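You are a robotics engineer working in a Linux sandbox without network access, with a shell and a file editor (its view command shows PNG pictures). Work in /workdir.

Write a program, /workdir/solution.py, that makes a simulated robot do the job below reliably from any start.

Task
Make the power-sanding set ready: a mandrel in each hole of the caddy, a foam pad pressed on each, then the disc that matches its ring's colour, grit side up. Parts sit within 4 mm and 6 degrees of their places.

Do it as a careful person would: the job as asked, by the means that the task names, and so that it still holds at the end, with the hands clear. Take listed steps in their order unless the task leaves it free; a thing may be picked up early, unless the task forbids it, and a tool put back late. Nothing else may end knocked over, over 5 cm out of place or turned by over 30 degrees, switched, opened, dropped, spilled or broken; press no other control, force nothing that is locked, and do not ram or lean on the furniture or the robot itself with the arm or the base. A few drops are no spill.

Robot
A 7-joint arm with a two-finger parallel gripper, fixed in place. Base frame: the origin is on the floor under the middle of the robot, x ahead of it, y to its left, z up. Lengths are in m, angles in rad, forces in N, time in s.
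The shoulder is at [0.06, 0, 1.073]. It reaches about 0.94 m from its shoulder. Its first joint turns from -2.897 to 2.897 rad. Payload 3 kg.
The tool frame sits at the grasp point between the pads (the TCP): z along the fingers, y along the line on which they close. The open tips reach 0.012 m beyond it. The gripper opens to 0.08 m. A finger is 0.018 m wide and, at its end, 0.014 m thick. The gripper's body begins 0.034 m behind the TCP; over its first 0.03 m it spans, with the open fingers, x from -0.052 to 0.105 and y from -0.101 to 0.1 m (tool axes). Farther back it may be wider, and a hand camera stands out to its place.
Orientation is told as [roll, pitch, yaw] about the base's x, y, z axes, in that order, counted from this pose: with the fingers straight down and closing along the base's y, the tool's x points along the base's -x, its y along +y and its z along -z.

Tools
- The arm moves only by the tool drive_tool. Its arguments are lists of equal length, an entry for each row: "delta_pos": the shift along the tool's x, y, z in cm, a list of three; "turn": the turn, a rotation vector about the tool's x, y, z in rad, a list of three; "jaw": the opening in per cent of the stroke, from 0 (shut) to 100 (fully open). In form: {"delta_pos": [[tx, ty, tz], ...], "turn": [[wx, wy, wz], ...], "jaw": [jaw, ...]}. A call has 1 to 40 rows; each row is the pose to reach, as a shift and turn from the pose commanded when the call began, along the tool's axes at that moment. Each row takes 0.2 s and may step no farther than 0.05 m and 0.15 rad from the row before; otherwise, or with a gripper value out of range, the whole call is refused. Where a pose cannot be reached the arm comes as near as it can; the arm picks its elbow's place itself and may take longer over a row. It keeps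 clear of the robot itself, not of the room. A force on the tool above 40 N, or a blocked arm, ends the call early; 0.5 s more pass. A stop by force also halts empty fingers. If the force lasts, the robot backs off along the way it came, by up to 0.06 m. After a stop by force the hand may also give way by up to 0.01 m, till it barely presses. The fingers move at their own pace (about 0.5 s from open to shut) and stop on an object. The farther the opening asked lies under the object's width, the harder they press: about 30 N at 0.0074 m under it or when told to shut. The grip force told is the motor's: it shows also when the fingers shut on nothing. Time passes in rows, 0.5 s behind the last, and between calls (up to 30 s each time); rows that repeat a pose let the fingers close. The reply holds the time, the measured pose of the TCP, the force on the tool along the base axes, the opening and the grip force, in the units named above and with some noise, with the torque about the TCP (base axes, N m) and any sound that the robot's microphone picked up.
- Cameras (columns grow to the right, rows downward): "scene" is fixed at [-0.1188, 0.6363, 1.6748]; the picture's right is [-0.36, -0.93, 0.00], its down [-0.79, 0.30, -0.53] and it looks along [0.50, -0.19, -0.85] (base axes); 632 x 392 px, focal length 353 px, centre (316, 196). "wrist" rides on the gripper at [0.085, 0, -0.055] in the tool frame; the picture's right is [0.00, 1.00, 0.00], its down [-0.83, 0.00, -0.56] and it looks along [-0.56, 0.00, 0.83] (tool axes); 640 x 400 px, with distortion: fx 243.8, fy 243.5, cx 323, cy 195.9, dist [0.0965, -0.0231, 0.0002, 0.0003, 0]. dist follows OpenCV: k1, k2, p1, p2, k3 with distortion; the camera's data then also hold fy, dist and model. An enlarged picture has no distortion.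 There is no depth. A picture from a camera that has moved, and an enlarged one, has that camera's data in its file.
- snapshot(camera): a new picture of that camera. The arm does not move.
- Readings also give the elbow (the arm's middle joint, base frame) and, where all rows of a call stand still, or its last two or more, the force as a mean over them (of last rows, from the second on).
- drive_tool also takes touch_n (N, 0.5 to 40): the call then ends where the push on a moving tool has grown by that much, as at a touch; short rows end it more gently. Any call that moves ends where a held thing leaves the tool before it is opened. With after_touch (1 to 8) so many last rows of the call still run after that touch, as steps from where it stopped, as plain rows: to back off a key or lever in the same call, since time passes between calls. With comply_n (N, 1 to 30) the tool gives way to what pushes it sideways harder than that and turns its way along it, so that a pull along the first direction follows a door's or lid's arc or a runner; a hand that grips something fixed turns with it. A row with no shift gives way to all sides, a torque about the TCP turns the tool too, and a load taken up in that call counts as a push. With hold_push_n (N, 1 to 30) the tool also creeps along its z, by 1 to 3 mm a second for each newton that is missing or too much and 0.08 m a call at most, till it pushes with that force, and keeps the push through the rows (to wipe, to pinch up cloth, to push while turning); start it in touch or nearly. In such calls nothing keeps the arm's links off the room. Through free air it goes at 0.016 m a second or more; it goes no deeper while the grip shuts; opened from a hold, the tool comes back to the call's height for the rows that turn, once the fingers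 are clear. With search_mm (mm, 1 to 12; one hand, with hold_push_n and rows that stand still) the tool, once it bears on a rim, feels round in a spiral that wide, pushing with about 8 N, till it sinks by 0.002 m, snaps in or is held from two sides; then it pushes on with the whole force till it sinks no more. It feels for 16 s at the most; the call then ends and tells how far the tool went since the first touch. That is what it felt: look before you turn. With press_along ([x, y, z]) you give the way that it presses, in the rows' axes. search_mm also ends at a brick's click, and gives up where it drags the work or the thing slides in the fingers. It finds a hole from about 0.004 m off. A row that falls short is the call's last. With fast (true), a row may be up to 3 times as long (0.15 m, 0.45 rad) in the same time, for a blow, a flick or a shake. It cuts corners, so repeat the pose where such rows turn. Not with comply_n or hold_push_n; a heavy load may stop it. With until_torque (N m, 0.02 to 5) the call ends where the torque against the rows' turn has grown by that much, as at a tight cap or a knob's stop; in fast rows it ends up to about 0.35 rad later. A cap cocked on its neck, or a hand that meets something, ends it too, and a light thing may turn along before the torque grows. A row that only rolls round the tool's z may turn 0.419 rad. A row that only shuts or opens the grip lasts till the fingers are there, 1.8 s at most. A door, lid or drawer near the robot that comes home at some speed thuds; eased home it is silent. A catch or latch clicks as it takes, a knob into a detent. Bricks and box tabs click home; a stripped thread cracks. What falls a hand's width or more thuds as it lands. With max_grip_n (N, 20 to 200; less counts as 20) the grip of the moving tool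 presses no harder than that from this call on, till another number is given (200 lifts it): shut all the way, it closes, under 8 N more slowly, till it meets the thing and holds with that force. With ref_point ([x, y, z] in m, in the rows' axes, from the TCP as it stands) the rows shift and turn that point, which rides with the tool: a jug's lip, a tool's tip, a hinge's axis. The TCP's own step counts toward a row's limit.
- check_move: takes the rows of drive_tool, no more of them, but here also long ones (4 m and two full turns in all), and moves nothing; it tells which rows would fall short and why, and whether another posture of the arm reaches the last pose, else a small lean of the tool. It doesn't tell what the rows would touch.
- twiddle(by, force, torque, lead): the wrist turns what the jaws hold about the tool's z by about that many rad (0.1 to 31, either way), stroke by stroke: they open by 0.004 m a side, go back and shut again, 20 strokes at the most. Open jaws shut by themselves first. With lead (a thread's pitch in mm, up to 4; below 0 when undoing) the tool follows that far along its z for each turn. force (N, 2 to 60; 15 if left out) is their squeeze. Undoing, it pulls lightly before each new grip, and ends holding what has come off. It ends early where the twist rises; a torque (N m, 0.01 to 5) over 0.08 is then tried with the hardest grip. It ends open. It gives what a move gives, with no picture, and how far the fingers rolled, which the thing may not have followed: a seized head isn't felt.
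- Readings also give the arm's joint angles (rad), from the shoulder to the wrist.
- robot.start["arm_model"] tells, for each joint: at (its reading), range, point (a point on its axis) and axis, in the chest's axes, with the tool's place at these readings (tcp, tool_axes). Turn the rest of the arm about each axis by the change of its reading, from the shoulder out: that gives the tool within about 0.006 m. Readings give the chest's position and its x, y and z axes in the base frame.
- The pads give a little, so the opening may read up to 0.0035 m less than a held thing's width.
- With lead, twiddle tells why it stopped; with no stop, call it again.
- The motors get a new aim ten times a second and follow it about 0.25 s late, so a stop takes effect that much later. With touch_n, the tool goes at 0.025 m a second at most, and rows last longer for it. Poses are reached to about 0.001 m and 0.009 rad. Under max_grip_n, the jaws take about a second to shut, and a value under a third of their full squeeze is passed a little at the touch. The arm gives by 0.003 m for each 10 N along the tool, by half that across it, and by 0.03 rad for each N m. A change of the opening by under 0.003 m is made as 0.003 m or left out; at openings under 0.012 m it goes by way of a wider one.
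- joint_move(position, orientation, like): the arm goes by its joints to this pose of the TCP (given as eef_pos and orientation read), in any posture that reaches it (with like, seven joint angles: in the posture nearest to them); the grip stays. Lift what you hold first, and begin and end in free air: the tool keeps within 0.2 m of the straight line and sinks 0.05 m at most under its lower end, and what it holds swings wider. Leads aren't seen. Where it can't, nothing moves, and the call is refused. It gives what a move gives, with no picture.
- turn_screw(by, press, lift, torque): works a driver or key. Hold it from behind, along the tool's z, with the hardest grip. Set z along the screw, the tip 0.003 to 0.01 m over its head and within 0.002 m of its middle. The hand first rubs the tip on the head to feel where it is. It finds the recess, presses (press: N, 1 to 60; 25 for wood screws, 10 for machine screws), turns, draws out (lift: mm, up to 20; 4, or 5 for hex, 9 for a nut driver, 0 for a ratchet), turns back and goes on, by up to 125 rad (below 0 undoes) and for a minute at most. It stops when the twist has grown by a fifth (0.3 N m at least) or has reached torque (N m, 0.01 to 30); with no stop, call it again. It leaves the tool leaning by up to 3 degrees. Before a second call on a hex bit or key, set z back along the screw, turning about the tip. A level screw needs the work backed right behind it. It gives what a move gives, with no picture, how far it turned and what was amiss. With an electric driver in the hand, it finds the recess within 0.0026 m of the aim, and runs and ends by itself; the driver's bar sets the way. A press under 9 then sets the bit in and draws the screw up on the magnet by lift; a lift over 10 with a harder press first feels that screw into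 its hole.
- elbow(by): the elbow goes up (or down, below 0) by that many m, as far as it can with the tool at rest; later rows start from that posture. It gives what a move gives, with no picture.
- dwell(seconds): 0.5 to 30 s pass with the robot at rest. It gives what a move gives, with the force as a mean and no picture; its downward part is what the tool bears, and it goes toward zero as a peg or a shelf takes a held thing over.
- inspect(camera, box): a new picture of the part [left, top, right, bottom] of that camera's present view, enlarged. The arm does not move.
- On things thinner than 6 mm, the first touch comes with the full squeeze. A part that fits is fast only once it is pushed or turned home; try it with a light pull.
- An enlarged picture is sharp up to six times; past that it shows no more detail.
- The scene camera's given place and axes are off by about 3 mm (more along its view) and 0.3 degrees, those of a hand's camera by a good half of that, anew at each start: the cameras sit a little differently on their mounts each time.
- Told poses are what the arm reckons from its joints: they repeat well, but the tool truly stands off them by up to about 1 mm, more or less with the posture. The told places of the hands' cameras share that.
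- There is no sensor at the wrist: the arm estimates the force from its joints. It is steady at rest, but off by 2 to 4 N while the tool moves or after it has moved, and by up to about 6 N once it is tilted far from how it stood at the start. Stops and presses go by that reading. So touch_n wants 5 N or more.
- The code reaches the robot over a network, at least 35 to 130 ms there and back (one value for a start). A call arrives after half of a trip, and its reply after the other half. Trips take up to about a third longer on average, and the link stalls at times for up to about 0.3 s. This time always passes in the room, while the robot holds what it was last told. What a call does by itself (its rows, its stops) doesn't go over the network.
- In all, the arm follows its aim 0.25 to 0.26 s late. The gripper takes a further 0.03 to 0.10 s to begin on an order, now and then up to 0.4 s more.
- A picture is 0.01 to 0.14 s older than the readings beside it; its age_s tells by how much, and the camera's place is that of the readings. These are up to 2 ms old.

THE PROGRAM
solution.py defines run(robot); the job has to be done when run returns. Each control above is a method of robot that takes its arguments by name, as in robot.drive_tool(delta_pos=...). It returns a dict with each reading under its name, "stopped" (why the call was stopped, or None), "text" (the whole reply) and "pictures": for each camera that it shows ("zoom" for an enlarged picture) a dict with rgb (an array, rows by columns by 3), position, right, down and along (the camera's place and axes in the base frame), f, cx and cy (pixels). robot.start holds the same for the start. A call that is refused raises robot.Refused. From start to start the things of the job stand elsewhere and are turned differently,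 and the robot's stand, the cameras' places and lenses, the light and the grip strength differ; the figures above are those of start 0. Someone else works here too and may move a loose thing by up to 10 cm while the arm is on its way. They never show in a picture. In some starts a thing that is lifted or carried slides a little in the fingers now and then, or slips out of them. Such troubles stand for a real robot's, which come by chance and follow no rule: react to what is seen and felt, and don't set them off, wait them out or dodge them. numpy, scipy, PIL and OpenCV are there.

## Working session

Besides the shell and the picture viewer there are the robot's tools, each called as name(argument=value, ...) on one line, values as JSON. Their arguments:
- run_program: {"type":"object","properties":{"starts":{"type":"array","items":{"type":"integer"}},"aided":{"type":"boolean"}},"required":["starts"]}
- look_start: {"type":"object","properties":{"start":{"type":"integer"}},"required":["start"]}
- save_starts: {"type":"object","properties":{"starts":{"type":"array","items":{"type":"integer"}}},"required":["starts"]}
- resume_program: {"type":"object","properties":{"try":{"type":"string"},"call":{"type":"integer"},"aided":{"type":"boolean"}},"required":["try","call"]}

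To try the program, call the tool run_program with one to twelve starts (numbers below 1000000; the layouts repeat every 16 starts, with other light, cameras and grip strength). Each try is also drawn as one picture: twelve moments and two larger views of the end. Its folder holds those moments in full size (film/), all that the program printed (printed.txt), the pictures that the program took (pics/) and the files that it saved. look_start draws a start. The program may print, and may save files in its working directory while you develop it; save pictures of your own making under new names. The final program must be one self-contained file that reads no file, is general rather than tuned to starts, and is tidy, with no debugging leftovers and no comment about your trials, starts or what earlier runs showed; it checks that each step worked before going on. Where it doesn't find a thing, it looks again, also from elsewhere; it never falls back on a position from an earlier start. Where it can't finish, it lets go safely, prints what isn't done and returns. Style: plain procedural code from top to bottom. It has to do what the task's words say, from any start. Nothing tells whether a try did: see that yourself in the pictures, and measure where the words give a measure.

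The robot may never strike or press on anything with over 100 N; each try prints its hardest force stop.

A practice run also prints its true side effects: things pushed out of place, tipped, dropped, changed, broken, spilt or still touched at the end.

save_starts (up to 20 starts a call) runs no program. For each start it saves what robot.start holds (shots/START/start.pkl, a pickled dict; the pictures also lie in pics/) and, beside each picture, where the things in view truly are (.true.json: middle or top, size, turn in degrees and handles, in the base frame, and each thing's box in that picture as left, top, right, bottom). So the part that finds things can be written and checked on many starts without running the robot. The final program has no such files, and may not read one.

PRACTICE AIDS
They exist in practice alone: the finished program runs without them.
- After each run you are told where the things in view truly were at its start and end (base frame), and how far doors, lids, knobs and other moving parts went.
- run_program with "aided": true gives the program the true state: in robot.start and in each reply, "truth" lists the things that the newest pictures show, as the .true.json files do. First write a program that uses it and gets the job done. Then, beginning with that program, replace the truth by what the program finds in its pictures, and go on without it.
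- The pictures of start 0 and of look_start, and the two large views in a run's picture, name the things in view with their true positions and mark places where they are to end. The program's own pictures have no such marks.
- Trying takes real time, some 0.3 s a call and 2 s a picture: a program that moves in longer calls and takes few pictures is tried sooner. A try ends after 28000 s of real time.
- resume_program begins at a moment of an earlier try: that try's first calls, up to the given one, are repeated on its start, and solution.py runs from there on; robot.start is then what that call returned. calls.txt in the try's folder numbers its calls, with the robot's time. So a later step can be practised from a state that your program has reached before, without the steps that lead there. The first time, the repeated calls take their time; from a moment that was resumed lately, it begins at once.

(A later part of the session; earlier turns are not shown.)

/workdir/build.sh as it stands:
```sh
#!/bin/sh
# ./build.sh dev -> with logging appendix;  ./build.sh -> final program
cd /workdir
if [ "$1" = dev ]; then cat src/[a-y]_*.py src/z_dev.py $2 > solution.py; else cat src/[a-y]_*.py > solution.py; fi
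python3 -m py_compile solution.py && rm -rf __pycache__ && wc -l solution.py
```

```bash
cd /workdir && sed -n 1,340p src/e_job.py
```

```text
# ---------------------------------------------------------------- getting to know the table

def overview(job, direction, radius=0.56, lean=-0.22):
    mend_posture(job)
    travel(job, *high_pose(job, direction, radius, lean))
    return look(job)


def locate_caddy(job):
    """The caddy's rough pose from the first pictures, else from a look round with the hand; or None."""
    centre, heights = SHOULDER + [0.4, 0.1, 0.0], np.arange(0.66, 0.92, 0.03)
    for camera in ("scene", "wrist"):
        pose, share = search_caddy(make_view(job.robot.start["pictures"][camera]), centre, 0.75, heights)
        if share > 0.7:
            return pose
    for direction in np.linspace(azimuth(job.position), -0.6, 5):
        pose, share = search_caddy(overview(job, direction, 0.42, 0.0), centre, 0.75, heights)
        if share > 0.7:
            return pose
    return None


def set_caddy(job, pose):
    job.caddy, job.table = pose, pose[2] - CADDY_HEIGHT


def follow_caddy(job, view):
    """Checks the caddy's place, and follows it with what stands on it if it has moved. Returns whether it was seen."""
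    view = without(view, in_hand(job))

    def fit(pose):
        stacked = [Record(kind=kind, top=top_at(place, kind), axis=UP)
                   for place, stack in zip(hole_places(pose), job.stacks) for kind in KINDS[:len(stack)]]
        return fit_caddy([without(view, stacked)], pose, 0.005, 0.001)

    pose, share = fit(job.caddy)
    if share < 0.7:
        pose, share = fit(search_caddy(view, job.caddy, 0.3, [job.caddy[2]])[0])
    if share < 0.7:
        return False
    pose[2:] = job.caddy[2], job.caddy[3] + (pose[3] - job.caddy[3] + np.pi / 2) % np.pi - np.pi / 2
    shifts = hole_places(pose) - hole_places(job.caddy)
    if np.linalg.norm(shifts, axis=1).max() > 0.002:
        job.caddy = pose
        for shift, stack in zip(shifts, job.stacks):
            for part in stack:
                part.top = part.top + shift
    return True


def is_stacked(job, view, part):
    """Whether a part that a view shows is one of those that are already in their places."""
    return any(np.linalg.norm(at_height(view, middle_of(part), middle_of(other)[2]) - middle_of(other)) < 0.008
               for other in stacked_parts(job) if other.kind == part.kind)


def take_stock(job, view, centre, half):
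    """Brings the list of loose parts up to date with what a view shows."""
    for part in spot_parts(job, view, centre, half):
        middle = middle_of(part)
        near = [other for other in job.loose if np.linalg.norm(middle_of(other) - middle) < 0.035]
        if is_stacked(job, view, part) or (part.colour == "white" and any(shows_back(view, other) for other in near)):
            continue
        same = next((other for other in near if other.kind == part.kind), None)
        if same is None:
            job.loose.append(part)
            continue
        moved = part.whole and part.share > 0.8 and np.linalg.norm((middle_of(same) - middle)[:2]) > 0.02
        if moved or part.trust > same.trust:
            vars(same).update(vars(part))


def survey(job):
    """Looks over the whole table, from other places each time, and lists the trays and the loose parts anew."""
    rounds, index = divmod(job.surveys, len(STATIONS))
    job.surveys += 1
    ahead = azimuth(job.caddy) + (0.0, 0.15, -0.15)[rounds % 3]
    views = [overview(job, ahead + direction, radius, lean) for direction, radius, lean in STATIONS[index]]
    follow_caddy(job, views[0])
    if job.tabletop is None:
        job.tabletop, job.trays = find_table(job, views), find_trays(job, views)
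        job.walls = walls_at(job.tabletop)
    job.loose = []
    for view in views:
        take_stock(job, view, view.eye, 0.4)


def look_round(job, point):
    """Looks for loose parts about a point, from nearby and from three sides."""
    mend_posture(job)
    for prefer in (-1.0, 0.9, 2.8):
        if look_from(job, np.array([*point[:2], job.caddy[2]]), 0.24, -0.15, prefer):
            take_stock(job, look(job), point, 0.25)


def study_table(job):
    """Finds the caddy, the colours of its rings, the card and the camera's true place. Returns whether it could."""
    pose = locate_caddy(job)
    if pose is None:
        return False
    set_caddy(job, pose)
    move(job, np.array([*job.position[:2], max(job.position[2], job.table + 0.36)]))
    ahead = azimuth(pose)
    view = overview(job, ahead, np.clip(np.linalg.norm((pose[:3] - SHOULDER)[:2]), 0.42, 0.56))
    pose, share = search_caddy(view, pose, 0.3, pose[2] + np.array([-0.03, 0.0, 0.03]))
    if share < 0.7:
        return False
    set_caddy(job, pose)
    job.gain = job.gain * read_rings([view], pose)[1]
    views = [look(job)]
    for direction, radius in ((0.0, 0.62), (0.0, 0.7), (0.45, 0.62), (-0.45, 0.62)):
        views.append(overview(job, ahead + direction, radius))
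        job.card = find_card(job, views)
        if job.card:
            break

    views = []
    for yaw, lean in ((-1.2, 0.0), (0.0, 0.25), (0.0, -0.45), (1.4, 0.0), (2.8, 0.0)):
        look_from(job, pose[:3], 0.25, lean, yaw)
        views.append(look(job))
    pose, mount, share = fit_mount(views, pose)
    if share < 0.8:
        return False
    if read_rings(views, pose)[0].index("red") > 2:
        pose[3] += np.pi
    set_caddy(job, pose)
    job.mount = mount
    job.rings, gain = read_rings(views, pose)
    job.gain = job.gain * gain
    return True


def forget(job, part):
    job.loose = [other for other in job.loose if other is not part]


# ---------------------------------------------------------------- picking up

def grip_for(kind, lean, style):
    """Where a part sits in the leaning hand: at one of three depths, or flat with the fingertips above its underside."""
    if style != "flat":
        grip = leaning([0, 0, {"deep": GRIP_DEPTH[kind], "medium": 0.007, "shallow": 0.01}[style]], lean)
        depth = THICKNESS[kind] / 2
    else:
        grip = leaning([0.004 * np.sign(lean) if kind == "disc" else 0, 0, 0.008], lean)
        depth = (THICKNESS[kind] - (0.0022 if kind == "pad" else 0.001)
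                 - (FINGER_END - grip.top[2]) * np.cos(lean) - (FINGER_HALF - abs(grip.top[0])) * abs(np.sin(lean)))
    return Record(kind=kind, top=grip.top + depth * grip.axis, axis=grip.axis)


def is_raised(job, part):
    """Whether a disc lies level on one of the posts in its tray."""
    return part.kind == "disc" and angle_between(part.axis, UP) < 0.45 and 0.018 < part.top[2] - job.table < 0.03


def grips_for(job, part):
    """The grips that suit the way in which a part rests, each with its cost, the cheapest first."""
    tilt = angle_between(part.axis, UP)
    if 0.45 < tilt < np.pi - 0.45:
        styles, leans = {"deep": 0.0, "shallow": 0.5}, [*LEANS, *STEEP_LEANS]
    elif tilt < 0.45 and part.kind == "mandrel":
        styles, leans = {"deep": 0.0, "medium": 0.4, "flat": 2.0}, LEANS
    elif is_raised(job, part):
        styles, leans = {"deep": 0.0, "flat": 0.5}, LEANS
    else:
        styles, leans = {"flat": 0.0}, LEANS
    grips = []
    for style, toll in styles.items():
        for lean in leans:
            upright = grip_for(part.kind, lean, style)
            for grip in [upright, part_at(part.kind, middle_of(upright), -upright.axis)][:1 + (tilt > 1)]:
                grip.cost = 1.5 * angle_between(grip.axis, -UP) ** 2 + toll + 4 * (tilt > 2.7 and lean < 0)
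                if part_points(grip)[:, 2].min() > -0.031:
                    grips.append(grip)
    return sorted(grips, key=lambda grip: grip.cost)


def top_at(place, kind):
    """Where the top of a part belongs over the hole at this place."""
    return place + sum(RISE[other] for other in KINDS[:KINDS.index(kind) + 1]) * UP


def seat_of(job, hole):
    """Where the top of the next part at a hole belongs."""
    stack = job.stacks[hole]
    return (stack[-1].top if stack else hole_places(job.caddy)[hole]) + RISE[KINDS[len(stack)]] * UP


def holes_for(job, part):
    """The holes that are ready for this part, the farthest first."""
    holes = [hole for hole, stack in enumerate(job.stacks)
             if len(stack) == KINDS.index(part.kind) and (part.kind != "disc" or job.rings[hole] == part.colour)]
    return sorted(holes, key=lambda hole: -np.linalg.norm(seat_of(job, hole) - SHOULDER))


def plan_placing(job, part, grip):
    """The best pose, with its hole, in which the hand can seat a part that it holds in this grip; or None."""
    poses = []
    for hole in holes_for(job, part):
        pose = best_pose(job, grip, seat_of(job, hole), UP, RELEASE, obstacles(job, [part, *job.stacks[hole]]))
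        if pose:
            pose.hole, pose.cost = hole, pose.cost + job.misses[hole]
            poses.append(pose)
            if pose.cost < 0.4:
                break
    return min(poses, key=lambda pose: pose.cost, default=None)


def plan_grasp(job, part):
    """The best pose in which to take a part: if possible one that lets it be seated without a new grip. Or None."""
    best = None
    for opening, toll in ((OPEN, 0.0), (RELEASE, 2.5)):
        for grip in grips_for(job, part):
            if best and toll + grip.cost > best.cost:
                break
            grasp = best_pose(job, grip, part.top, part.axis, opening, obstacles(job, [part]))
            if grasp is None or (best and toll + grip.cost + grasp.cost > best.cost):
                continue
            placing = plan_placing(job, part, grip)
            grasp.grip, grasp.opening = grip, opening
            grasp.cost += toll + grip.cost + (placing.cost if placing else 8)
            if best is None or grasp.cost < best.cost:
                best = grasp
    return best


def remeasure(job, part, views):
    """Measures a loose part anew, by the last two views if they agree. Returns whether it is still there."""
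    fit = measure_part(job, views[-2:], part)
    if fit.share < 0.75 and len(views) > 1:
        fit = max(fit, measure_part(job, views[-1:], part), key=lambda fit: fit.share)
    if fit.share < 0.6 or is_stacked(job, views[-1], fit):
        forget(job, part)
        if part.share > 0.8:
            job.lost.append(part)
        return False
    vars(part).update(vars(fit))
    return True


def identify(job, part):
    """Tells by its rim whether what looks like the white disc is a pad or a disc that lies on its back, and notes it so."""
    look_from(job, middle_of(part), 0.14, 0.4, axis=part.axis)
    view = look(job, middle_of(part))
    if not remeasure(job, part, [view]) or angle_between(part.axis, unit(view.eye - part.top)) < 0.45:
        return
    fits = []
    for kind in ("disc", "pad"):
        back = view.eye + (part.top - view.eye) * PROFILE[kind][0][0] / PROFILE["disc"][0][0]
        fits.append(fit_part([view], Record(kind=kind, top=back - THICKNESS[kind] * part.axis, axis=-part.axis)))
    fit = max(fits, key=lambda fit: fit.share)
    around = PROFILE[fit.kind][0][0] * spokes(fit.axis, 72)
    rim = fit.top + around[np.argsort(around @ (fit.top - view.eye))[:16]]
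    front, middle, back = (median_colour(view, rim - depth * fit.axis) for depth in (0.0008, 0.0022, 0.0042))
    if middle[1] > 0.45:
        vars(part).update(vars(fit), colour="orange" if fit.kind == "pad" else nearest_hue(middle[0], HUES))
    elif fit.kind == "disc" and back[2] < front[2]:
        vars(part).update(vars(fit))


def aligned(job, grip, top, axis):
    """The pose nearest to the hand's present one that brings a grip onto top and axis."""
    now = job.axes @ grip.axis
    side = np.cross(now, axis)
    axes = turn(side * angle_between(now, axis) / max(np.linalg.norm(side), 1e-9)) @ job.axes
    return top - axes @ grip.top, axes


def grasp_holds(job, part, grasp):
    """Whether a planned grasp still suits the part as it was last measured."""
    position, axes = aligned(job, grasp.grip, part.top, part.axis)
    gap = clearances(obstacles(job, [part]), grasp.opening, [(position, axes)]).min()
    return (np.linalg.norm(position - grasp.position) < 0.02 and np.linalg.norm(rotation_between(axes, grasp.axes)) < 0.15
            and gap > min(grasp.gap, 0.002) - 0.002 and stretch_of(position, axes) < REACH[1] + 0.002)


def reach_for(job, part, views):
    """Brings the open fingers round a loose part, measuring it on the way down. Returns the grip, or None."""
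    for _ in range(5):
        grasp = plan_grasp(job, part)
        if grasp is None:
            return None
        job.jaw = grasp.opening
        if not travel(job, grasp.position + 0.05 * UP - 0.05 * grasp.axes[:, 2], grasp.axes, grasp):
            continue
        for height in (0.03, 0.0):
            views.append(look(job, middle_of(part)))
            if not remeasure(job, part, views):
                return None
            if not grasp_holds(job, part, grasp):
                break
            position, axes = aligned(job, grasp.grip, part.top, part.axis)
            move(job, position + height * UP, axes, touch_n=8)
        else:
            seen = fit_part([look(job, middle_of(part))], part, 0.004, (0.004, 0.004, 0.001, 0.03, 0.03))
            if seen.share > 0.5 and np.linalg.norm(job.position - position) < 0.004:
                move(job, position + (seen.top - part.top) * [1, 1, 0], axes)
                return grasp.grip
            if seen.share > 0.5:
                job.out_of_reach.append(grasp)
            move(job, job.position + 0.06 * UP)
    return None


def is_holding(job):
    return job.reading["gripper_force"] > 2


def measure_held(job):
    """Measures how the part sits in the fingers. Returns whether it is still held."""
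    part = in_hand(job)[0]
    view = look(job, middle_of(part), 0.038)
    part = in_hand(job)[0]
    across, width, spread = job.axes[:, 1], None, (0.0005, 0.0005, 0.003, 0.06, 0.03)
    if part.kind != "disc":
        width = job.reading["gripper_width"] + 0.0004 + 2e-5 * job.reading["gripper_force"]
        spread = (0.0006, 0.0005, 0.003, 0.05 if part.kind == "mandrel" else 0.01, 0.02)
    starts = [part_at(part.kind, middle_of(part), turn(roll * np.cross(across, part.axis)) @ part.axis)
              for roll in ((0, -0.06, 0.06) if part.kind == "mandrel" else (0,))]
    best = max((fit_part([view], start, 0.003, spread, across, width) for start in starts), key=lambda fit: fit.share)
    if best.share < 0.85:
        stay(job, 2)
        aside = np.cross(across, unit(part.top - view.eye))
        for shift, tilt in [(shift, tilt) for tilt in (0, -0.2, 0.2, -0.45, 0.45) for shift in (0, -0.003, 0.003)]:
            start = part_at(part.kind, middle_of(part) + shift * aside, turn(tilt * across) @ part.axis)
            fit = fit_part([view], start, 0.004, (0.002, 0.0005, 0.004, spread[3], 0.1), across, width)
            if fit.share > best.share + 0.06:
                best = fit
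    if best.share > 0.45:
        job.held.top, job.held.axis = (best.top - job.position) @ job.axes, best.axis @ job.axes
    return is_holding(job)


def draw_out(job):
    """If the held part reaches under a mandrel's head, draws it out sideways, so that it won't lift the mandrel."""
    def is_free(shift):
        return all(gaps_to(head, points + shift).min() > 0 for head in heads)
```

```bash
cd /workdir && sed -n 340,650p src/e_job.py; cat src/z_dev.py
```

```text
    heads = [block(stack[0].top - THICKNESS["mandrel"] * UP, radius=0.027) for stack in job.stacks if stack]
    points, stacks = part_points(in_hand(job)[0]), [part_block(part) for part in stacked_parts(job)]
    if is_free(0.0):
        return
    for shift in filter(is_free, sorted(level_grid(np.zeros(3), 0.045, 0.005).reshape(-1, 3), key=np.linalg.norm)):
        way = [(job.position + 0.002 * UP + share * shift, job.axes) for share in np.linspace(0, 1, 9)]
        if clearances(stacks, job.reading["gripper_width"], way).min() > -0.002:
            drive(job, way)
            return


def pick_up(job, part, views):
    """Takes a loose part and lifts it. Returns whether the fingers closed on it."""
    grip = reach_for(job, part, views)
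    if grip is None:
        return False
    set_jaw(job, GRIP[part.kind])
    stay(job)
    if not is_holding(job):
        let_go(job)
        return False
    forget(job, part)
    job.held = Record(kind=part.kind, colour=part.colour, top=grip.top, axis=grip.axis)
    draw_out(job)
    move(job, job.position + 0.02 * UP, step=0.01)
    return True


def let_go(job):
    job.held = None
    set_jaw(job, *np.arange(RELEASE, job.jaw + 0.003, -0.004)[::-1], RELEASE)
    move(job, job.position + 0.05 * UP, step=0.025)
    job.jaw = OPEN


def free_spots(job):
    """Places on the bare table, within easy reach, that have room all round: the best and nearest first."""
    spots = level_grid(np.array([*job.position[:2], job.table]), 0.8, 0.04).reshape(-1, 3)
    spots = spots[np.abs(np.linalg.norm((spots - SHOULDER)[:, :2], axis=1) - 0.6) < 0.15]
    room = np.min([gaps_to(thing, spots - UP) for thing in obstacles(job)[1:]] + [inside_table(job, spots) - 0.05]
                  + [np.linalg.norm(spots - pose.position, axis=1) for pose in job.out_of_reach], axis=0)
    order = np.argsort(0.05 * np.linalg.norm(spots - job.position, axis=1) - np.minimum(room, 0.08))
    return spots[order[room[order] > 0.045][:16]]


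def rolling_way(position, axis):
    """The hand's places as it draws the rim of a held part, which has this axis, along the table."""
    return position - ROLL_PUSH * UP - np.arange(0.004, 0.04, 0.003)[:, None] * unit(axis * [1, 1, 0])


def plan_setting_down(job):
    """An easy pose in which the held part touches a free spot, as nearly upright as the hand can turn it; or None."""
    points, spots = np.vstack([part_points(job.held), fingertips(job)]), free_spots(job)
    grips = [leaning(np.zeros(3), lean) for lean in np.radians(np.arange(-57, 45, 3))]
    best = None
    for grip in sorted(grips, key=lambda grip: angle_between(grip.axis, job.held.axis)):
        grip.top, tilt = points[np.argmin(points @ grip.axis)], angle_between(grip.axis, job.held.axis)
        overturned = tilt > TIPPING[job.held.kind]
        for spot in spots:
            if best and best.cost < 4 * tilt + 0.3:
                return best
            pose = best_pose(job, grip, spot + 0.001 * UP, UP, RELEASE, obstacles(job))
            if pose is None or pose.gap < ROLL_PUSH * overturned:
                continue
            pose.cost = pose.cost ** 2 + 4 * tilt
            way = [(place, pose.axes) for place in rolling_way(pose.position, pose.axes @ job.held.axis)]
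            if (best is None or pose.cost < best.cost) and (not overturned or clearances(obstacles(job)[1:], RELEASE, way).min() > 0.01):
                best = pose
    return best


def set_aside(job):
    """Sets the held part down on a free spot and lets go.

    If it would fall on its back, its rim is first drawn along the table, so that it rolls over in the fingers.
    """
    for _ in range(4):
        pose = is_holding(job) and plan_setting_down(job)
        if not pose or travel(job, pose.position + 0.02 * UP, pose.axes, pose):
            break
    part = in_hand(job)[0]
    rest = job.position + (job.table - min(part_points(part)[:, 2].min(), job.position[2] - 0.008)) * UP
    if is_holding(job):
        move(job, rest, step=0.01, touch_n=14)
    if is_holding(job) and job.position[2] < rest[2] + 0.002 and angle_between(part.axis, UP) > TIPPING[part.kind]:
        drive(job, [(place, job.axes) for place in rolling_way(rest, part.axis)])
    let_go(job)


# ---------------------------------------------------------------- seating

def measure_seat(job, hole):
    """Where the held part's top belongs at a hole, by a close look at the ring or the topmost part; or None."""
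    stack, place = job.stacks[hole], hole_places(job.caddy)[hole]
    view = look(job, stack[-1].top if stack else place, 0.05)
    view = without(view, in_hand(job))
    if stack:
        fit = fit_part([view], Record(kind=stack[-1].kind, top=stack[-1].top, axis=UP), 0.003, (0.004, 0.004, 0.0015, 0.02, 0.02))
        place, share = fit.top - (stack[-1].top - stack[0].top) * [0.5, 0.5, 0], fit.share
    else:
        place, share = fit_edges([view], lambda values, _: ring_edges([values]), place,
                                 [0.005, 0.005, 0.0015], np.geomspace(0.005, 0.0005, 7))
    return place + RISE[KINDS[len(stack)]] * UP if share > 0.5 else None


def lower_mandrel(job, position, axes):
    """Puts the held mandrel's shank into the hole under it, feeling for the hole if it bears on the rim.

    Returns whether the shank is in.
    """
    entry = position + (SHANK - 0.005) * UP
    free = stay(job, 2)
    move(job, entry, axes, 0.004)
    if stay(job, 2)[2] - free[2] > 4.5 or job.position[2] > entry[2] + 0.0012:
        move(job, job.position + 0.002 * UP)
        stay(job, 4, hold_push_n=8, search_mm=5, press_along=(-UP @ job.axes).tolist())
    if job.position[2] < entry[2] + 0.002:
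        move(job, np.array([*job.position[:2], position[2] - 0.001]), step=0.005, touch_n=10)
    return job.position[2] < entry[2] - 0.005


def lower_flat(job, position, axes, top):
    """Sets a pad or a disc down, but keeps the fingertips off the face that it is to rest on."""
    tips = fingertips(job) @ axes.T + position - top
    room = tips[np.linalg.norm(tips[:, :2], axis=1) < 0.027, 2].min(initial=1.0) + RISE[job.held.kind]
    move(job, position + max(-0.001, 0.0005 - room) * UP, axes, 0.002, touch_n=6)


def seat(job):
    """Carries the held part to its place and sets it down there. Returns the hole, or None."""
    lift = (SHANK if job.held.kind == "mandrel" else 0.0) * UP
    for _ in range(4):
        pose = measure_held(job) and plan_placing(job, job.held, job.held)
        if not pose:
            return None
        aside = 0.04 * unit(np.cross(pose.axes[:, 1], UP))
        if not travel(job, pose.position + lift + 0.025 * UP + aside, pose.axes, pose):
            continue
        planned = seat_of(job, pose.hole)
        follow_caddy(job, look(job))
        if np.linalg.norm(seat_of(job, pose.hole) - planned) > 0.015:
            continue
        top = measure_seat(job, pose.hole)
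        if top is None:
            job.misses[pose.hole] += 1
            look_from(job, job.caddy[:3], 0.3)
            follow_caddy(job, look(job))
            continue
        for height in (0.014, 0.007):
            if not measure_held(job):
                return None
            position, axes = aligned(job, job.held, top, UP)
            move(job, position + lift + height * UP, axes, 0.025)
        if job.held.kind != "mandrel":
            lower_flat(job, position, axes, top)
            return pose.hole
        move(job, position + lift + 0.003 * UP, axes)
        if lower_mandrel(job, position, axes):
            return pose.hole
        move(job, np.array([*job.position[:2], position[2] + SHANK + 0.02]), step=0.01)
    return None


def is_seated(job, hole, part):
    """Measures a part at a hole, from elsewhere too if in doubt. Returns whether it sits straight in its place."""
    place = top_at(hole_places(job.caddy)[hole], part.kind)
    for prefer in (None, 0.0, 1.6):
        if prefer is not None:
            look_from(job, place, 0.16, 0.0, prefer)
            follow_caddy(job, look(job))
            place = top_at(hole_places(job.caddy)[hole], part.kind)
        view = look(job, place)
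        fit = fit_part([view], Record(kind=part.kind, top=place, axis=UP), 0.004, (0.004, 0.004, 0.003, 0.05, 0.05))
        if (fit.share > 0.6 and face_colour(view, fit) == part.colour and np.linalg.norm((fit.top - place)[:2]) < 0.003
                and abs(fit.top[2] - place[2]) < 0.003 and angle_between(fit.axis, UP) < np.radians(4.5)):
            part.top, part.axis = fit.top, fit.axis
            return True
    return False


def press(job, hole):
    """Presses the topmost part at a hole with the shut fingertips. Returns whether the full push was felt."""
    part = job.stacks[hole][-1]
    for lean in LEANS[:7]:
        grip = leaning([0, 0, FINGER_END], lean)
        pose = best_pose(job, grip, part.top - 0.001 * UP, UP, 0.0, obstacles(job, job.stacks[hole]))
        if pose and pose.cost < 1.5:
            break
    else:
        return False
    pose.position += FINGER_HALF * abs(np.sin(lean)) * UP
    job.jaw = 0.0
    if not travel(job, pose.position + 0.035 * UP, pose.axes, pose):
        return False
    move(job, pose.position + 0.007 * UP, pose.axes)
    free = stay(job, 3)
    move(job, pose.position, pose.axes, 0.004)
    stay(job, 14, hold_push_n=PRESS + float(np.clip(free[2], -2, 5)), press_along=(-UP @ job.axes).tolist())
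    push, sunk = stay(job, 3)[2] - free[2], pose.position[2] - job.position[2]
    move(job, pose.position + 0.01 * UP, step=0.002)
    job.jaw = OPEN
    move(job, pose.position + 0.07 * UP, step=0.02)
    return push > 0.8 * PRESS and abs(sunk) < 0.004


def make_fast(job, hole, part):
    """Checks a part that lies at a hole and presses it on. Returns whether it is in its place and fast."""
    if not is_seated(job, hole, part):
        return False
    forget(job, part)
    job.stacks[hole].append(part)
    if part.kind == "mandrel" or (any(press(job, hole) for _ in range(3)) and is_seated(job, hole, part)):
        return True
    job.stacks[hole].pop()
    return False


def fit_one(job, part, kind):
    """Takes one loose part, if it proves to be of this kind, to its place, makes it fast and checks it."""
    job.attempts.append(middle_of(part))
    mend_posture(job)
    look_from(job, middle_of(part), 0.19)
    take_stock(job, look(job), part.top, 0.18)
    views = [look(job, middle_of(part), 0.055)]
    if not remeasure(job, part, views):
        return
    if part.colour == "white" and not is_raised(job, part) and not shows_back(views[0], part):
        identify(job, part)
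    for hole in holes_for(job, part):
        if np.linalg.norm(seat_of(job, hole) - part.top) < 0.005 and make_fast(job, hole, part):
            return
    if part.kind != kind or not holes_for(job, part) or not pick_up(job, part, views):
        return
    hole = seat(job)
    if hole is None and is_holding(job):
        set_aside(job)
    else:
        let_go(job)
    if hole is None or not make_fast(job, hole, part):
        look_round(job, job.position)


def next_part(job, kind):
    """The loose part to take next: one that lies on the caddy, then those that need room for a leaning hand.

    Doubtful finds and parts that were tried before come late; last come white faces, which may be a part's back.
    """
    def tries(part):
        return sum(np.linalg.norm(place - middle_of(part)) < 0.02 for place in job.attempts)

    def rank(part):
        awkward = angle_between(part.axis, UP) + 5 * max(0.0, np.linalg.norm((part.top - SHOULDER)[:2]) - 0.77)
        return (tries(part), gaps_to(caddy_block(job), part.top - UP) > 0, part.share < 0.75,
                -awkward if awkward > 0.15 else np.linalg.norm(part.top - job.caddy[:3]))

    parts = [part for part in job.loose if part.kind == kind and holes_for(job, part) and tries(part) < 5]
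    if not parts and kind != "mandrel":
        parts = [part for part in job.loose if part.colour == "white" and tries(part) < 2]
    return min(parts, key=rank, default=None)


def fit_all(job, kind):
    """Fits parts of one kind until no hole is ready for one, or until none can be found."""
    searches, job.lost = 0, []
    while any(len(stack) == KINDS.index(kind) for stack in job.stacks) and searches < 4 and len(job.attempts) < 80:
        part = next_part(job, kind)
        if part is not None:
            fit_one(job, part, kind)
            continue
        job.sought = kind
        if job.lost:
            look_round(job, job.lost.pop().top)
        else:
            if searches % 2:
                look_round(job, job.caddy[:3])
            else:
                survey(job)
            searches += 1
        job.sought = None


def check_stacks(job):
    """Looks at the top of every stack once more, and strikes off what is no longer in its place."""
    for hole, stack in enumerate(job.stacks):
        if stack and look_from(job, stack[-1].top, 0.16) and not is_seated(job, hole, stack[-1]):
            stack.pop()


def run(robot):
    job = Record(robot=robot, jaw=OPEN, held=None, gain=1.0, mount=np.zeros(6), table=robot.start["eef_pos"][2] - 0.3,
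                 caddy=None, card=None, tabletop=None, walls=[], trays=[], loose=[], stacks=[[] for _ in HOLES],
                 misses=[0 for _ in HOLES], out_of_reach=[], attempts=[], lost=[], surveys=0, sought=None)
    note(job, robot.start)
    job.camera = make_view(robot.start["pictures"]["wrist"])
    job.camera.eye, job.camera.axes = (job.camera.eye - job.position) @ job.axes, job.camera.axes @ job.axes
    if not any(study_table(job) for _ in range(3)):
        print("Not done: the caddy was not found.")
        return
    survey(job)
    for _ in range(2):
        for kind in KINDS:
            fit_all(job, kind)
        check_stacks(job)
        if all(len(stack) == len(KINDS) for stack in job.stacks):
            break
    travel(job, *high_pose(job, azimuth(job.caddy)))
    for colour, stack in zip(job.rings, job.stacks):
        if len(stack) < len(KINDS):
            print(f"Not done: the {colour} ring lacks its {', '.join(KINDS[len(stack):])}.")


# ---- development log (not part of the final program)
import json as _json, time as _time, traceback as _tb
_DROP = {}; _rng = np.random.default_rng()
_T = []; _LOG = []; _J = [None]; _N = [0]
def _log(*a): _LOG.append('[%d] ' % _N[0] + ' '.join(str(x) for x in a))
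def _f(v, k=1e3): return np.round(np.array(v) * k, 1).tolist()
def _tilt(a): return round(np.degrees(angle_between(a, UP)), 1)
_TR = {'mandrel': 'sanding mandrel', 'pad': 'foam pad', 'disc': 'abrasive disc'}
def _true(kind, top, axis):
    mid = top - axis * (0.0235 if kind == 'mandrel' else THICKNESS[kind] / 2)
    T = [t for t in _T if t['name'] == _TR[kind]]
    if not T: return ''
    t = min(T, key=lambda t: np.linalg.norm(mid - t['centre']))
    if np.linalg.norm(mid - t['centre']) > 0.03: return ''
    return 'ERR %s truetilt %s' % (_f(mid - t['centre']), t['tilt'])
class _Robot:
    def __init__(s, r): s._r = r; s.start = r.start; s.Refused = r.Refused
    def __getattr__(s, name):
        def call(**k):
            _N[0] += 1
            if name == 'drive_tool' and _DROP and _J[0].held and is_holding(_J[0]) and len(k) == 3:
                way = np.linalg.norm(np.diff([[0, 0, 0]] + k['delta_pos'], axis=0), axis=1) / 100
                hits = np.flatnonzero(_rng.random(len(way)) < _DROP.get(_J[0].held.kind, 0) * (way + 0.004) * (way > 0.001))
                if len(hits):
                    n = hits[0]
                    k = dict(delta_pos=k['delta_pos'][:n + 1] + [k['delta_pos'][n]] * 3, turn=k['turn'][:n + 1] + [k['turn'][n]] * 3, jaw=k['jaw'][:n] + [68 if _J[0].held.kind != 'disc' else 70] * 4)
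                    r = s._r.drive_tool(**k); r['stopped'] = 'INJECTED DROP of %s' % _J[0].held.colour
                    _log('  STOP', r['stopped'], r['eef_pos'], r.get('heard'))
                    return r
            try: r = getattr(s._r, name)(**k)
            except s.Refused as e:
                _log('  REFUSED FAILED', name, str(e)[:100]); raise
            if name == 'check_move':
                if 'would fall short' in r: _log('  check_move', len(k['jaw']), r['text'][17:40], r['text'][r['text'].index('('):][:110])
                return r
            if name == 'joint_move': _log('  JOINT_MOVE', r['joint angles'])
            if r.get('truth'): _T[:] = r['truth']
            extra = {q: r[q] for q in r if 'sound' in q or 'hear' in q}
            if r.get('stopped') or extra: _log('  STOP', name, (r['stopped'] or '')[:110], extra, r.get('eef_pos'), r.get('gripper_width'))
            return r
        return call
def _wrap(name, show):
    f = globals()[name]
    def g(*a, **k):
        r = f(*a, **k); m = show(r, *a, **k)
        if m: _log(name, m)
        return r
    globals()[name] = g
_last = [None]
_fp = fit_part
_nf = [0]; _best = [0]
def fit_part(*a, **k):
    r = _fp(*a, **k); _last[0] = r; _nf[0] += 1; _best[0] = max(_best[0], r.share); return r
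_wrap('note', lambda r, job, reply: _J.__setitem__(0, job))
_wrap('study_table', lambda r, job: 'FAILED' if not r else 'caddy %s %s card %s' % (_f(job.caddy), ''.join(c[0] for c in job.rings), bool(job.card)))
_wrap('plan_grasp', lambda r, job, p: '%s %s at %s tilt %s -> ' % (p.kind, p.colour, _f(p.top), _tilt(p.axis)) + ('None' if r is None else 'lean %.0f yaw %.0f gap %.1f stretch %.3f cost %.2f' % (np.degrees(np.arctan2(-r.grip.axis[0], -r.grip.axis[2])), np.degrees(coordinates(r.position, r.axes)[6] - azimuth(r.position)), r.gap * 1e3, stretch_of(r.position, r.axes), r.cost)))
_wrap('measure_part', lambda r, *a: _last.__setitem__(0, r))
_hsv = [None]
_wrap('median_colour', lambda r, *a: _hsv.__setitem__(0, np.round(r, 2).tolist()))
_wrap('remeasure', lambda r, job, p, v: '  %s %s %d views share %.2f at %s tilt %s %s' % (r, p.colour, len(v), _last[0].share, _f(p.top), _tilt(p.axis), _true(p.kind, p.top, p.axis)))
_wrap('identify', lambda r, job, p: '%s %s at %s tilt %s %s' % (p.kind, p.colour, _f(p.top), _tilt(p.axis), _true(p.kind, p.top, p.axis)))
_wrap('grasp_holds', lambda r, *a: None if r else '  no')
_wrap('reach_for', lambda r, job, p, v: '  %s share %.2f q %s' % (r is not None, _last[0].share, _f(job.reading['joint angles'], 1)))
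_wrap('measure_held', lambda r, job: '  %s%s share %.2f top %s axis %s w %.1f f %.0f %s' % (r, ' MULTI' if _nf[0] > 3 else '', _best[0], _f(job.held.top), _f(job.held.axis[:2], 57.3), job.reading['gripper_width'] * 1e3, job.reading['gripper_force'], _true(job.held.kind, job.position + job.axes @ job.held.top, job.axes @ job.held.axis)))
_wrap('measure_seat', lambda r, job, h: '  hole %d %s' % (h, None if r is None else _f(r - seat_of(job, h))))
_aim = [None]
_wrap('measure_seat', lambda r, job, h: _aim.__setitem__(0, r))
def _bias(r, job, h, p):
    if _aim[0] is None or _last[0].share < .6: return None
    y = unit(job.axes[:, 1] * [1, 1, 0]); x = np.cross(UP, y); d = _last[0].top - _aim[0]; e = _aim[0] - top_at(hole_places(job.caddy)[h], p.kind); _aim[0] = None
    return 'BIAS %s %.2f %.2f %.2f aim %.2f %.2f %.2f lean %.0f' % (p.kind, 1e3 * d @ x, 1e3 * d @ y, 1e3 * d[2], 1e3 * e @ x, 1e3 * e @ y, 1e3 * e[2], np.degrees(np.arcsin(job.axes[2, 0])))
_wrap('is_seated', _bias)
_wrap('lower_mandrel', lambda r, job, p, a: '  %s off %s' % (r, _f(job.position - p)))
_wrap('lower_flat', lambda r, job, p, a, t: '  off %s' % _f(job.position - p))
_wrap('is_seated', lambda r, job, h, p: '  %s hole %d share %.2f off %s tilt %s %s' % (r, h, _last[0].share, _f(_last[0].top - top_at(hole_places(job.caddy)[h], p.kind)), _tilt(_last[0].axis), _true(p.kind, _last[0].top, _last[0].axis)))
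_wrap('press', lambda r, job, h: '  %s' % r)
_wrap('travel', lambda r, job, p, a, g=None: None if r else 'FAILED to %s at %s q %s' % (_f(p), _f(job.position), _f(job.reading['joint angles'], 1)))
_wrap('survey', lambda r, job: 'loose %s stacks %s trays %d' % ([sum(p.kind == k for p in job.loose) for k in KINDS], [len(s) for s in job.stacks], len(job.trays)))
_wrap('look_round', lambda r, job, p: 'loose %s' % [sum(p.kind == k for p in job.loose) for k in KINDS])
_cs = [None]
_wrap('fit_caddy', lambda r, *a: _cs.__setitem__(0, r))
_wrap('follow_caddy', lambda r, job, v: '  %s share %.2f moved %.1f' % (r, _cs[0][1], 1e3 * np.linalg.norm(hole_places(_cs[0][0]) - hole_places(job.caddy), axis=1).max()) + (' NOW %s' % _f(job.caddy) if _cs[0][0] is job.caddy else ''))
_wrap('set_aside', lambda r, job: 'at %s' % _f(job.position))
_wrap('seat', lambda r, job: None if r is not None else 'FAILED holding %s at %s' % (is_holding(job), _f(job.position)))
_wrap('mend_posture', lambda r, job: None)
_wrap('stay', lambda r, job, rows=3, **k: k and '  %s F %s z %.4f' % (list(k), _f(r, 1), job.position[2]))
import pickle as _pk, copy as _cp
_DUMP = []
_lk = look
def look(job, *a, **k):
    v = _lk(job, *a, **k); _nf[0] = 0; _best[0] = 0
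    _DUMP.append(_cp.deepcopy(dict(call=_N[0], who=_tb.extract_stack()[-2].name, truth=list(_T), reading={q: job.reading[q] for q in ('gripper_width', 'gripper_force')},
                      job={q: x for q, x in vars(job).items() if q not in ('robot', 'reading', 'camera')})))
    return v
_run = run
def run(robot):
    t0 = _time.process_time()
    try:
        _run(_Robot(robot))
    except Exception:
        _log(_tb.format_exc()); print(_tb.format_exc()[-600:])
    finally:
        _log('stacks', [len(s) for s in _J[0].stacks])
        _log('end: clock', _J[0].reading['clock'], 'cpu %.0f' % (_time.process_time() - t0))
        if _T: _log('RESULT', _judge())
        open('log.txt', 'w').write('\n'.join(_LOG) + '\n')
        _pk.dump(_DUMP, open('dump.pkl', 'wb'))
def _judge():
    out = []; job = _J[0]
    lists = [e['truth'] for e in _DUMP[::-1][:14]]
    c = [t for T in lists for t in T if t['name'] == 'mandrel caddy'][0]; y = np.radians(c['yaw'])
    worst = 0; tilt = 0
    for place in hole_places(np.array([*(np.array(c['centre']) + 0.008 * heading(y + np.pi / 2)), y])):
        row = ''
        for kind, z in zip(KINDS, (0.776, 0.805, 0.8135)):
            near = [t for T in lists for t in T if t['name'] == _TR[kind] and np.linalg.norm(np.array(t['centre'])[:2] - place[:2]) < 0.02]
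            if not near: row += '?'; continue
            e = np.linalg.norm(np.array(near[0]['centre']) - [*place[:2], z]); worst = max(worst, e); tilt = max(tilt, near[0]['tilt'])
            row += str(min(9, int(round(e * 1e3))))
        out.append(row)
    return '%s worst %.1f mm %d deg' % (' '.join(out), worst * 1e3, tilt)
```

```bash
cd /workdir && ./build.sh dev && ls runs | tail -30 | tr '\n' ' '; cat tmp/sum.sh; cat tmp/t12.py | head -40; nproc
```

```text
1791 solution.py
041_start212 042_start209 042_start212 042_start215 043_start209 043_start212 043_start213 043_start215 044_start213 045_start213 046_start316 046_start317 046_start318 046_start319 046_start320 046_start321 046_start322 046_start323 046_start324 046_start325 046_start326 046_start327 047_start328 047_start329 047_start330 047_start331 047_start333 047_start334 047_start336 047_start338 #!/bin/sh
# sum.sh RUN : one line of results and the notable events of each try
for d in $(ls -d /workdir/runs/$1* | sort -t t -k3 -n); do
 echo "== $(basename $d) $(grep -h 'RESULT\|end:\|^\[[0-9]*] stacks' $d/log.txt | cut -d' ' -f2- | tr '\n' ' ') multi $(grep -c MULTI $d/log.txt) search $(grep -c search_mm $d/log.txt) replans $(grep -c 'grasp_holds' $d/log.txt)"
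 grep -h "FAILED\|False\|JOINT\|heard\|set_aside\|None$\|NOW\|Error\|check_move\|STOP" $d/log.txt | grep -v "changed by as much\|it sank and bears\|travel FAILED\|seat FAILED holding False\|measure_held   False" | sed "s/the commanded pose[^{]*//; s/drive_tool stopped in//; s/   */ /g" | cut -c1-${2:-150} | head -${3:-12}
done
from lib import *
from multiprocessing import Pool
cv2.setNumThreads(1)
TR={'mandrel': 'sanding mandrel', 'pad': 'foam pad', 'disc': 'abrasive disc'}
def one(d):
    E=list(dumps(os.path.basename(d))); E=[e for e in E if e['dir']==d+'/']
    k=[i for i,e in enumerate(E) if e['who']=='fit_one'][0]
    job=E[k]['job']; T=[]
    for e in E[:k]:
        for t in e['truth']:
            if not any(np.linalg.norm(np.array(t['centre'])-u['centre'])<.005 for u in T): T.append(t)
    if not hasattr(job,'tabletop'): job.tabletop=find_table(job,[view_of(e) for e in E[k-5:k]])
    job.loose=[]; t0=time.process_time(); out=[]
    for e in E[k-5:k]: v=view_of(e); take_stock(job,v,v.eye,.4)
    errs=[]
    for name in TR.values():
        n=sum(t['name']==name for t in T)
        for p in sorted([p for p in job.loose if TR[p.kind]==name and min(np.linalg.norm((p.top-t['centre'])[:2]) for t in T if t['name']==name)>.06],key=lambda p:-p.share)[:6-n]: p.extra=1
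    cen=lambda p:p.top-p.axis*(.0235 if p.kind=='mandrel' else THICKNESS[p.kind]/2)
    for p in job.loose:
        t=min([t for t in T if t['name']==TR[p.kind]],key=lambda t:np.linalg.norm(cen(p)-t['centre'])); e=np.linalg.norm(cen(p)-t['centre']); tl=np.degrees(angle_between(p.axis,UP))
        if hasattr(p,'extra') and p.share>.75 and tl<20: continue
        if e>0.02: out.append('F %s %s t%.0f s%.2f e%.0f in%.0f'%(p.colour,np.int32(middle_of(p)*1e3),tl,p.share,e*1e3,1e3*min(gaps_to(b,part_points(p)).min() for b in [caddy_block(job),*job.trays])))
        else: errs.append((e*1e3,abs(tl-t['tilt'])))
    for t in T:
        L=[p for p in job.loose if TR[p.kind]==t['name']]
        if t['name'] in TR.values() and min([np.linalg.norm(cen(p)-t['centre']) for p in L]+[1])>0.02: out.append('MISSED %s %s %s'%(t['name'],t['centre'],t['tilt']))
    return '%s n=%d t=%.0f max %s med %s %s'%(d[-12:],len(T),time.process_time()-t0,np.max(errs,0).round(),np.median(errs,0).round(),'; '.join(out))
D=[d for p in sys.argv[1:] for d in sorted(glob.glob('/workdir/runs/%s*'%p)) if not d.endswith('024_start5')]
for r in Pool(os.cpu_count()).map(one,D): print(r)
2
```

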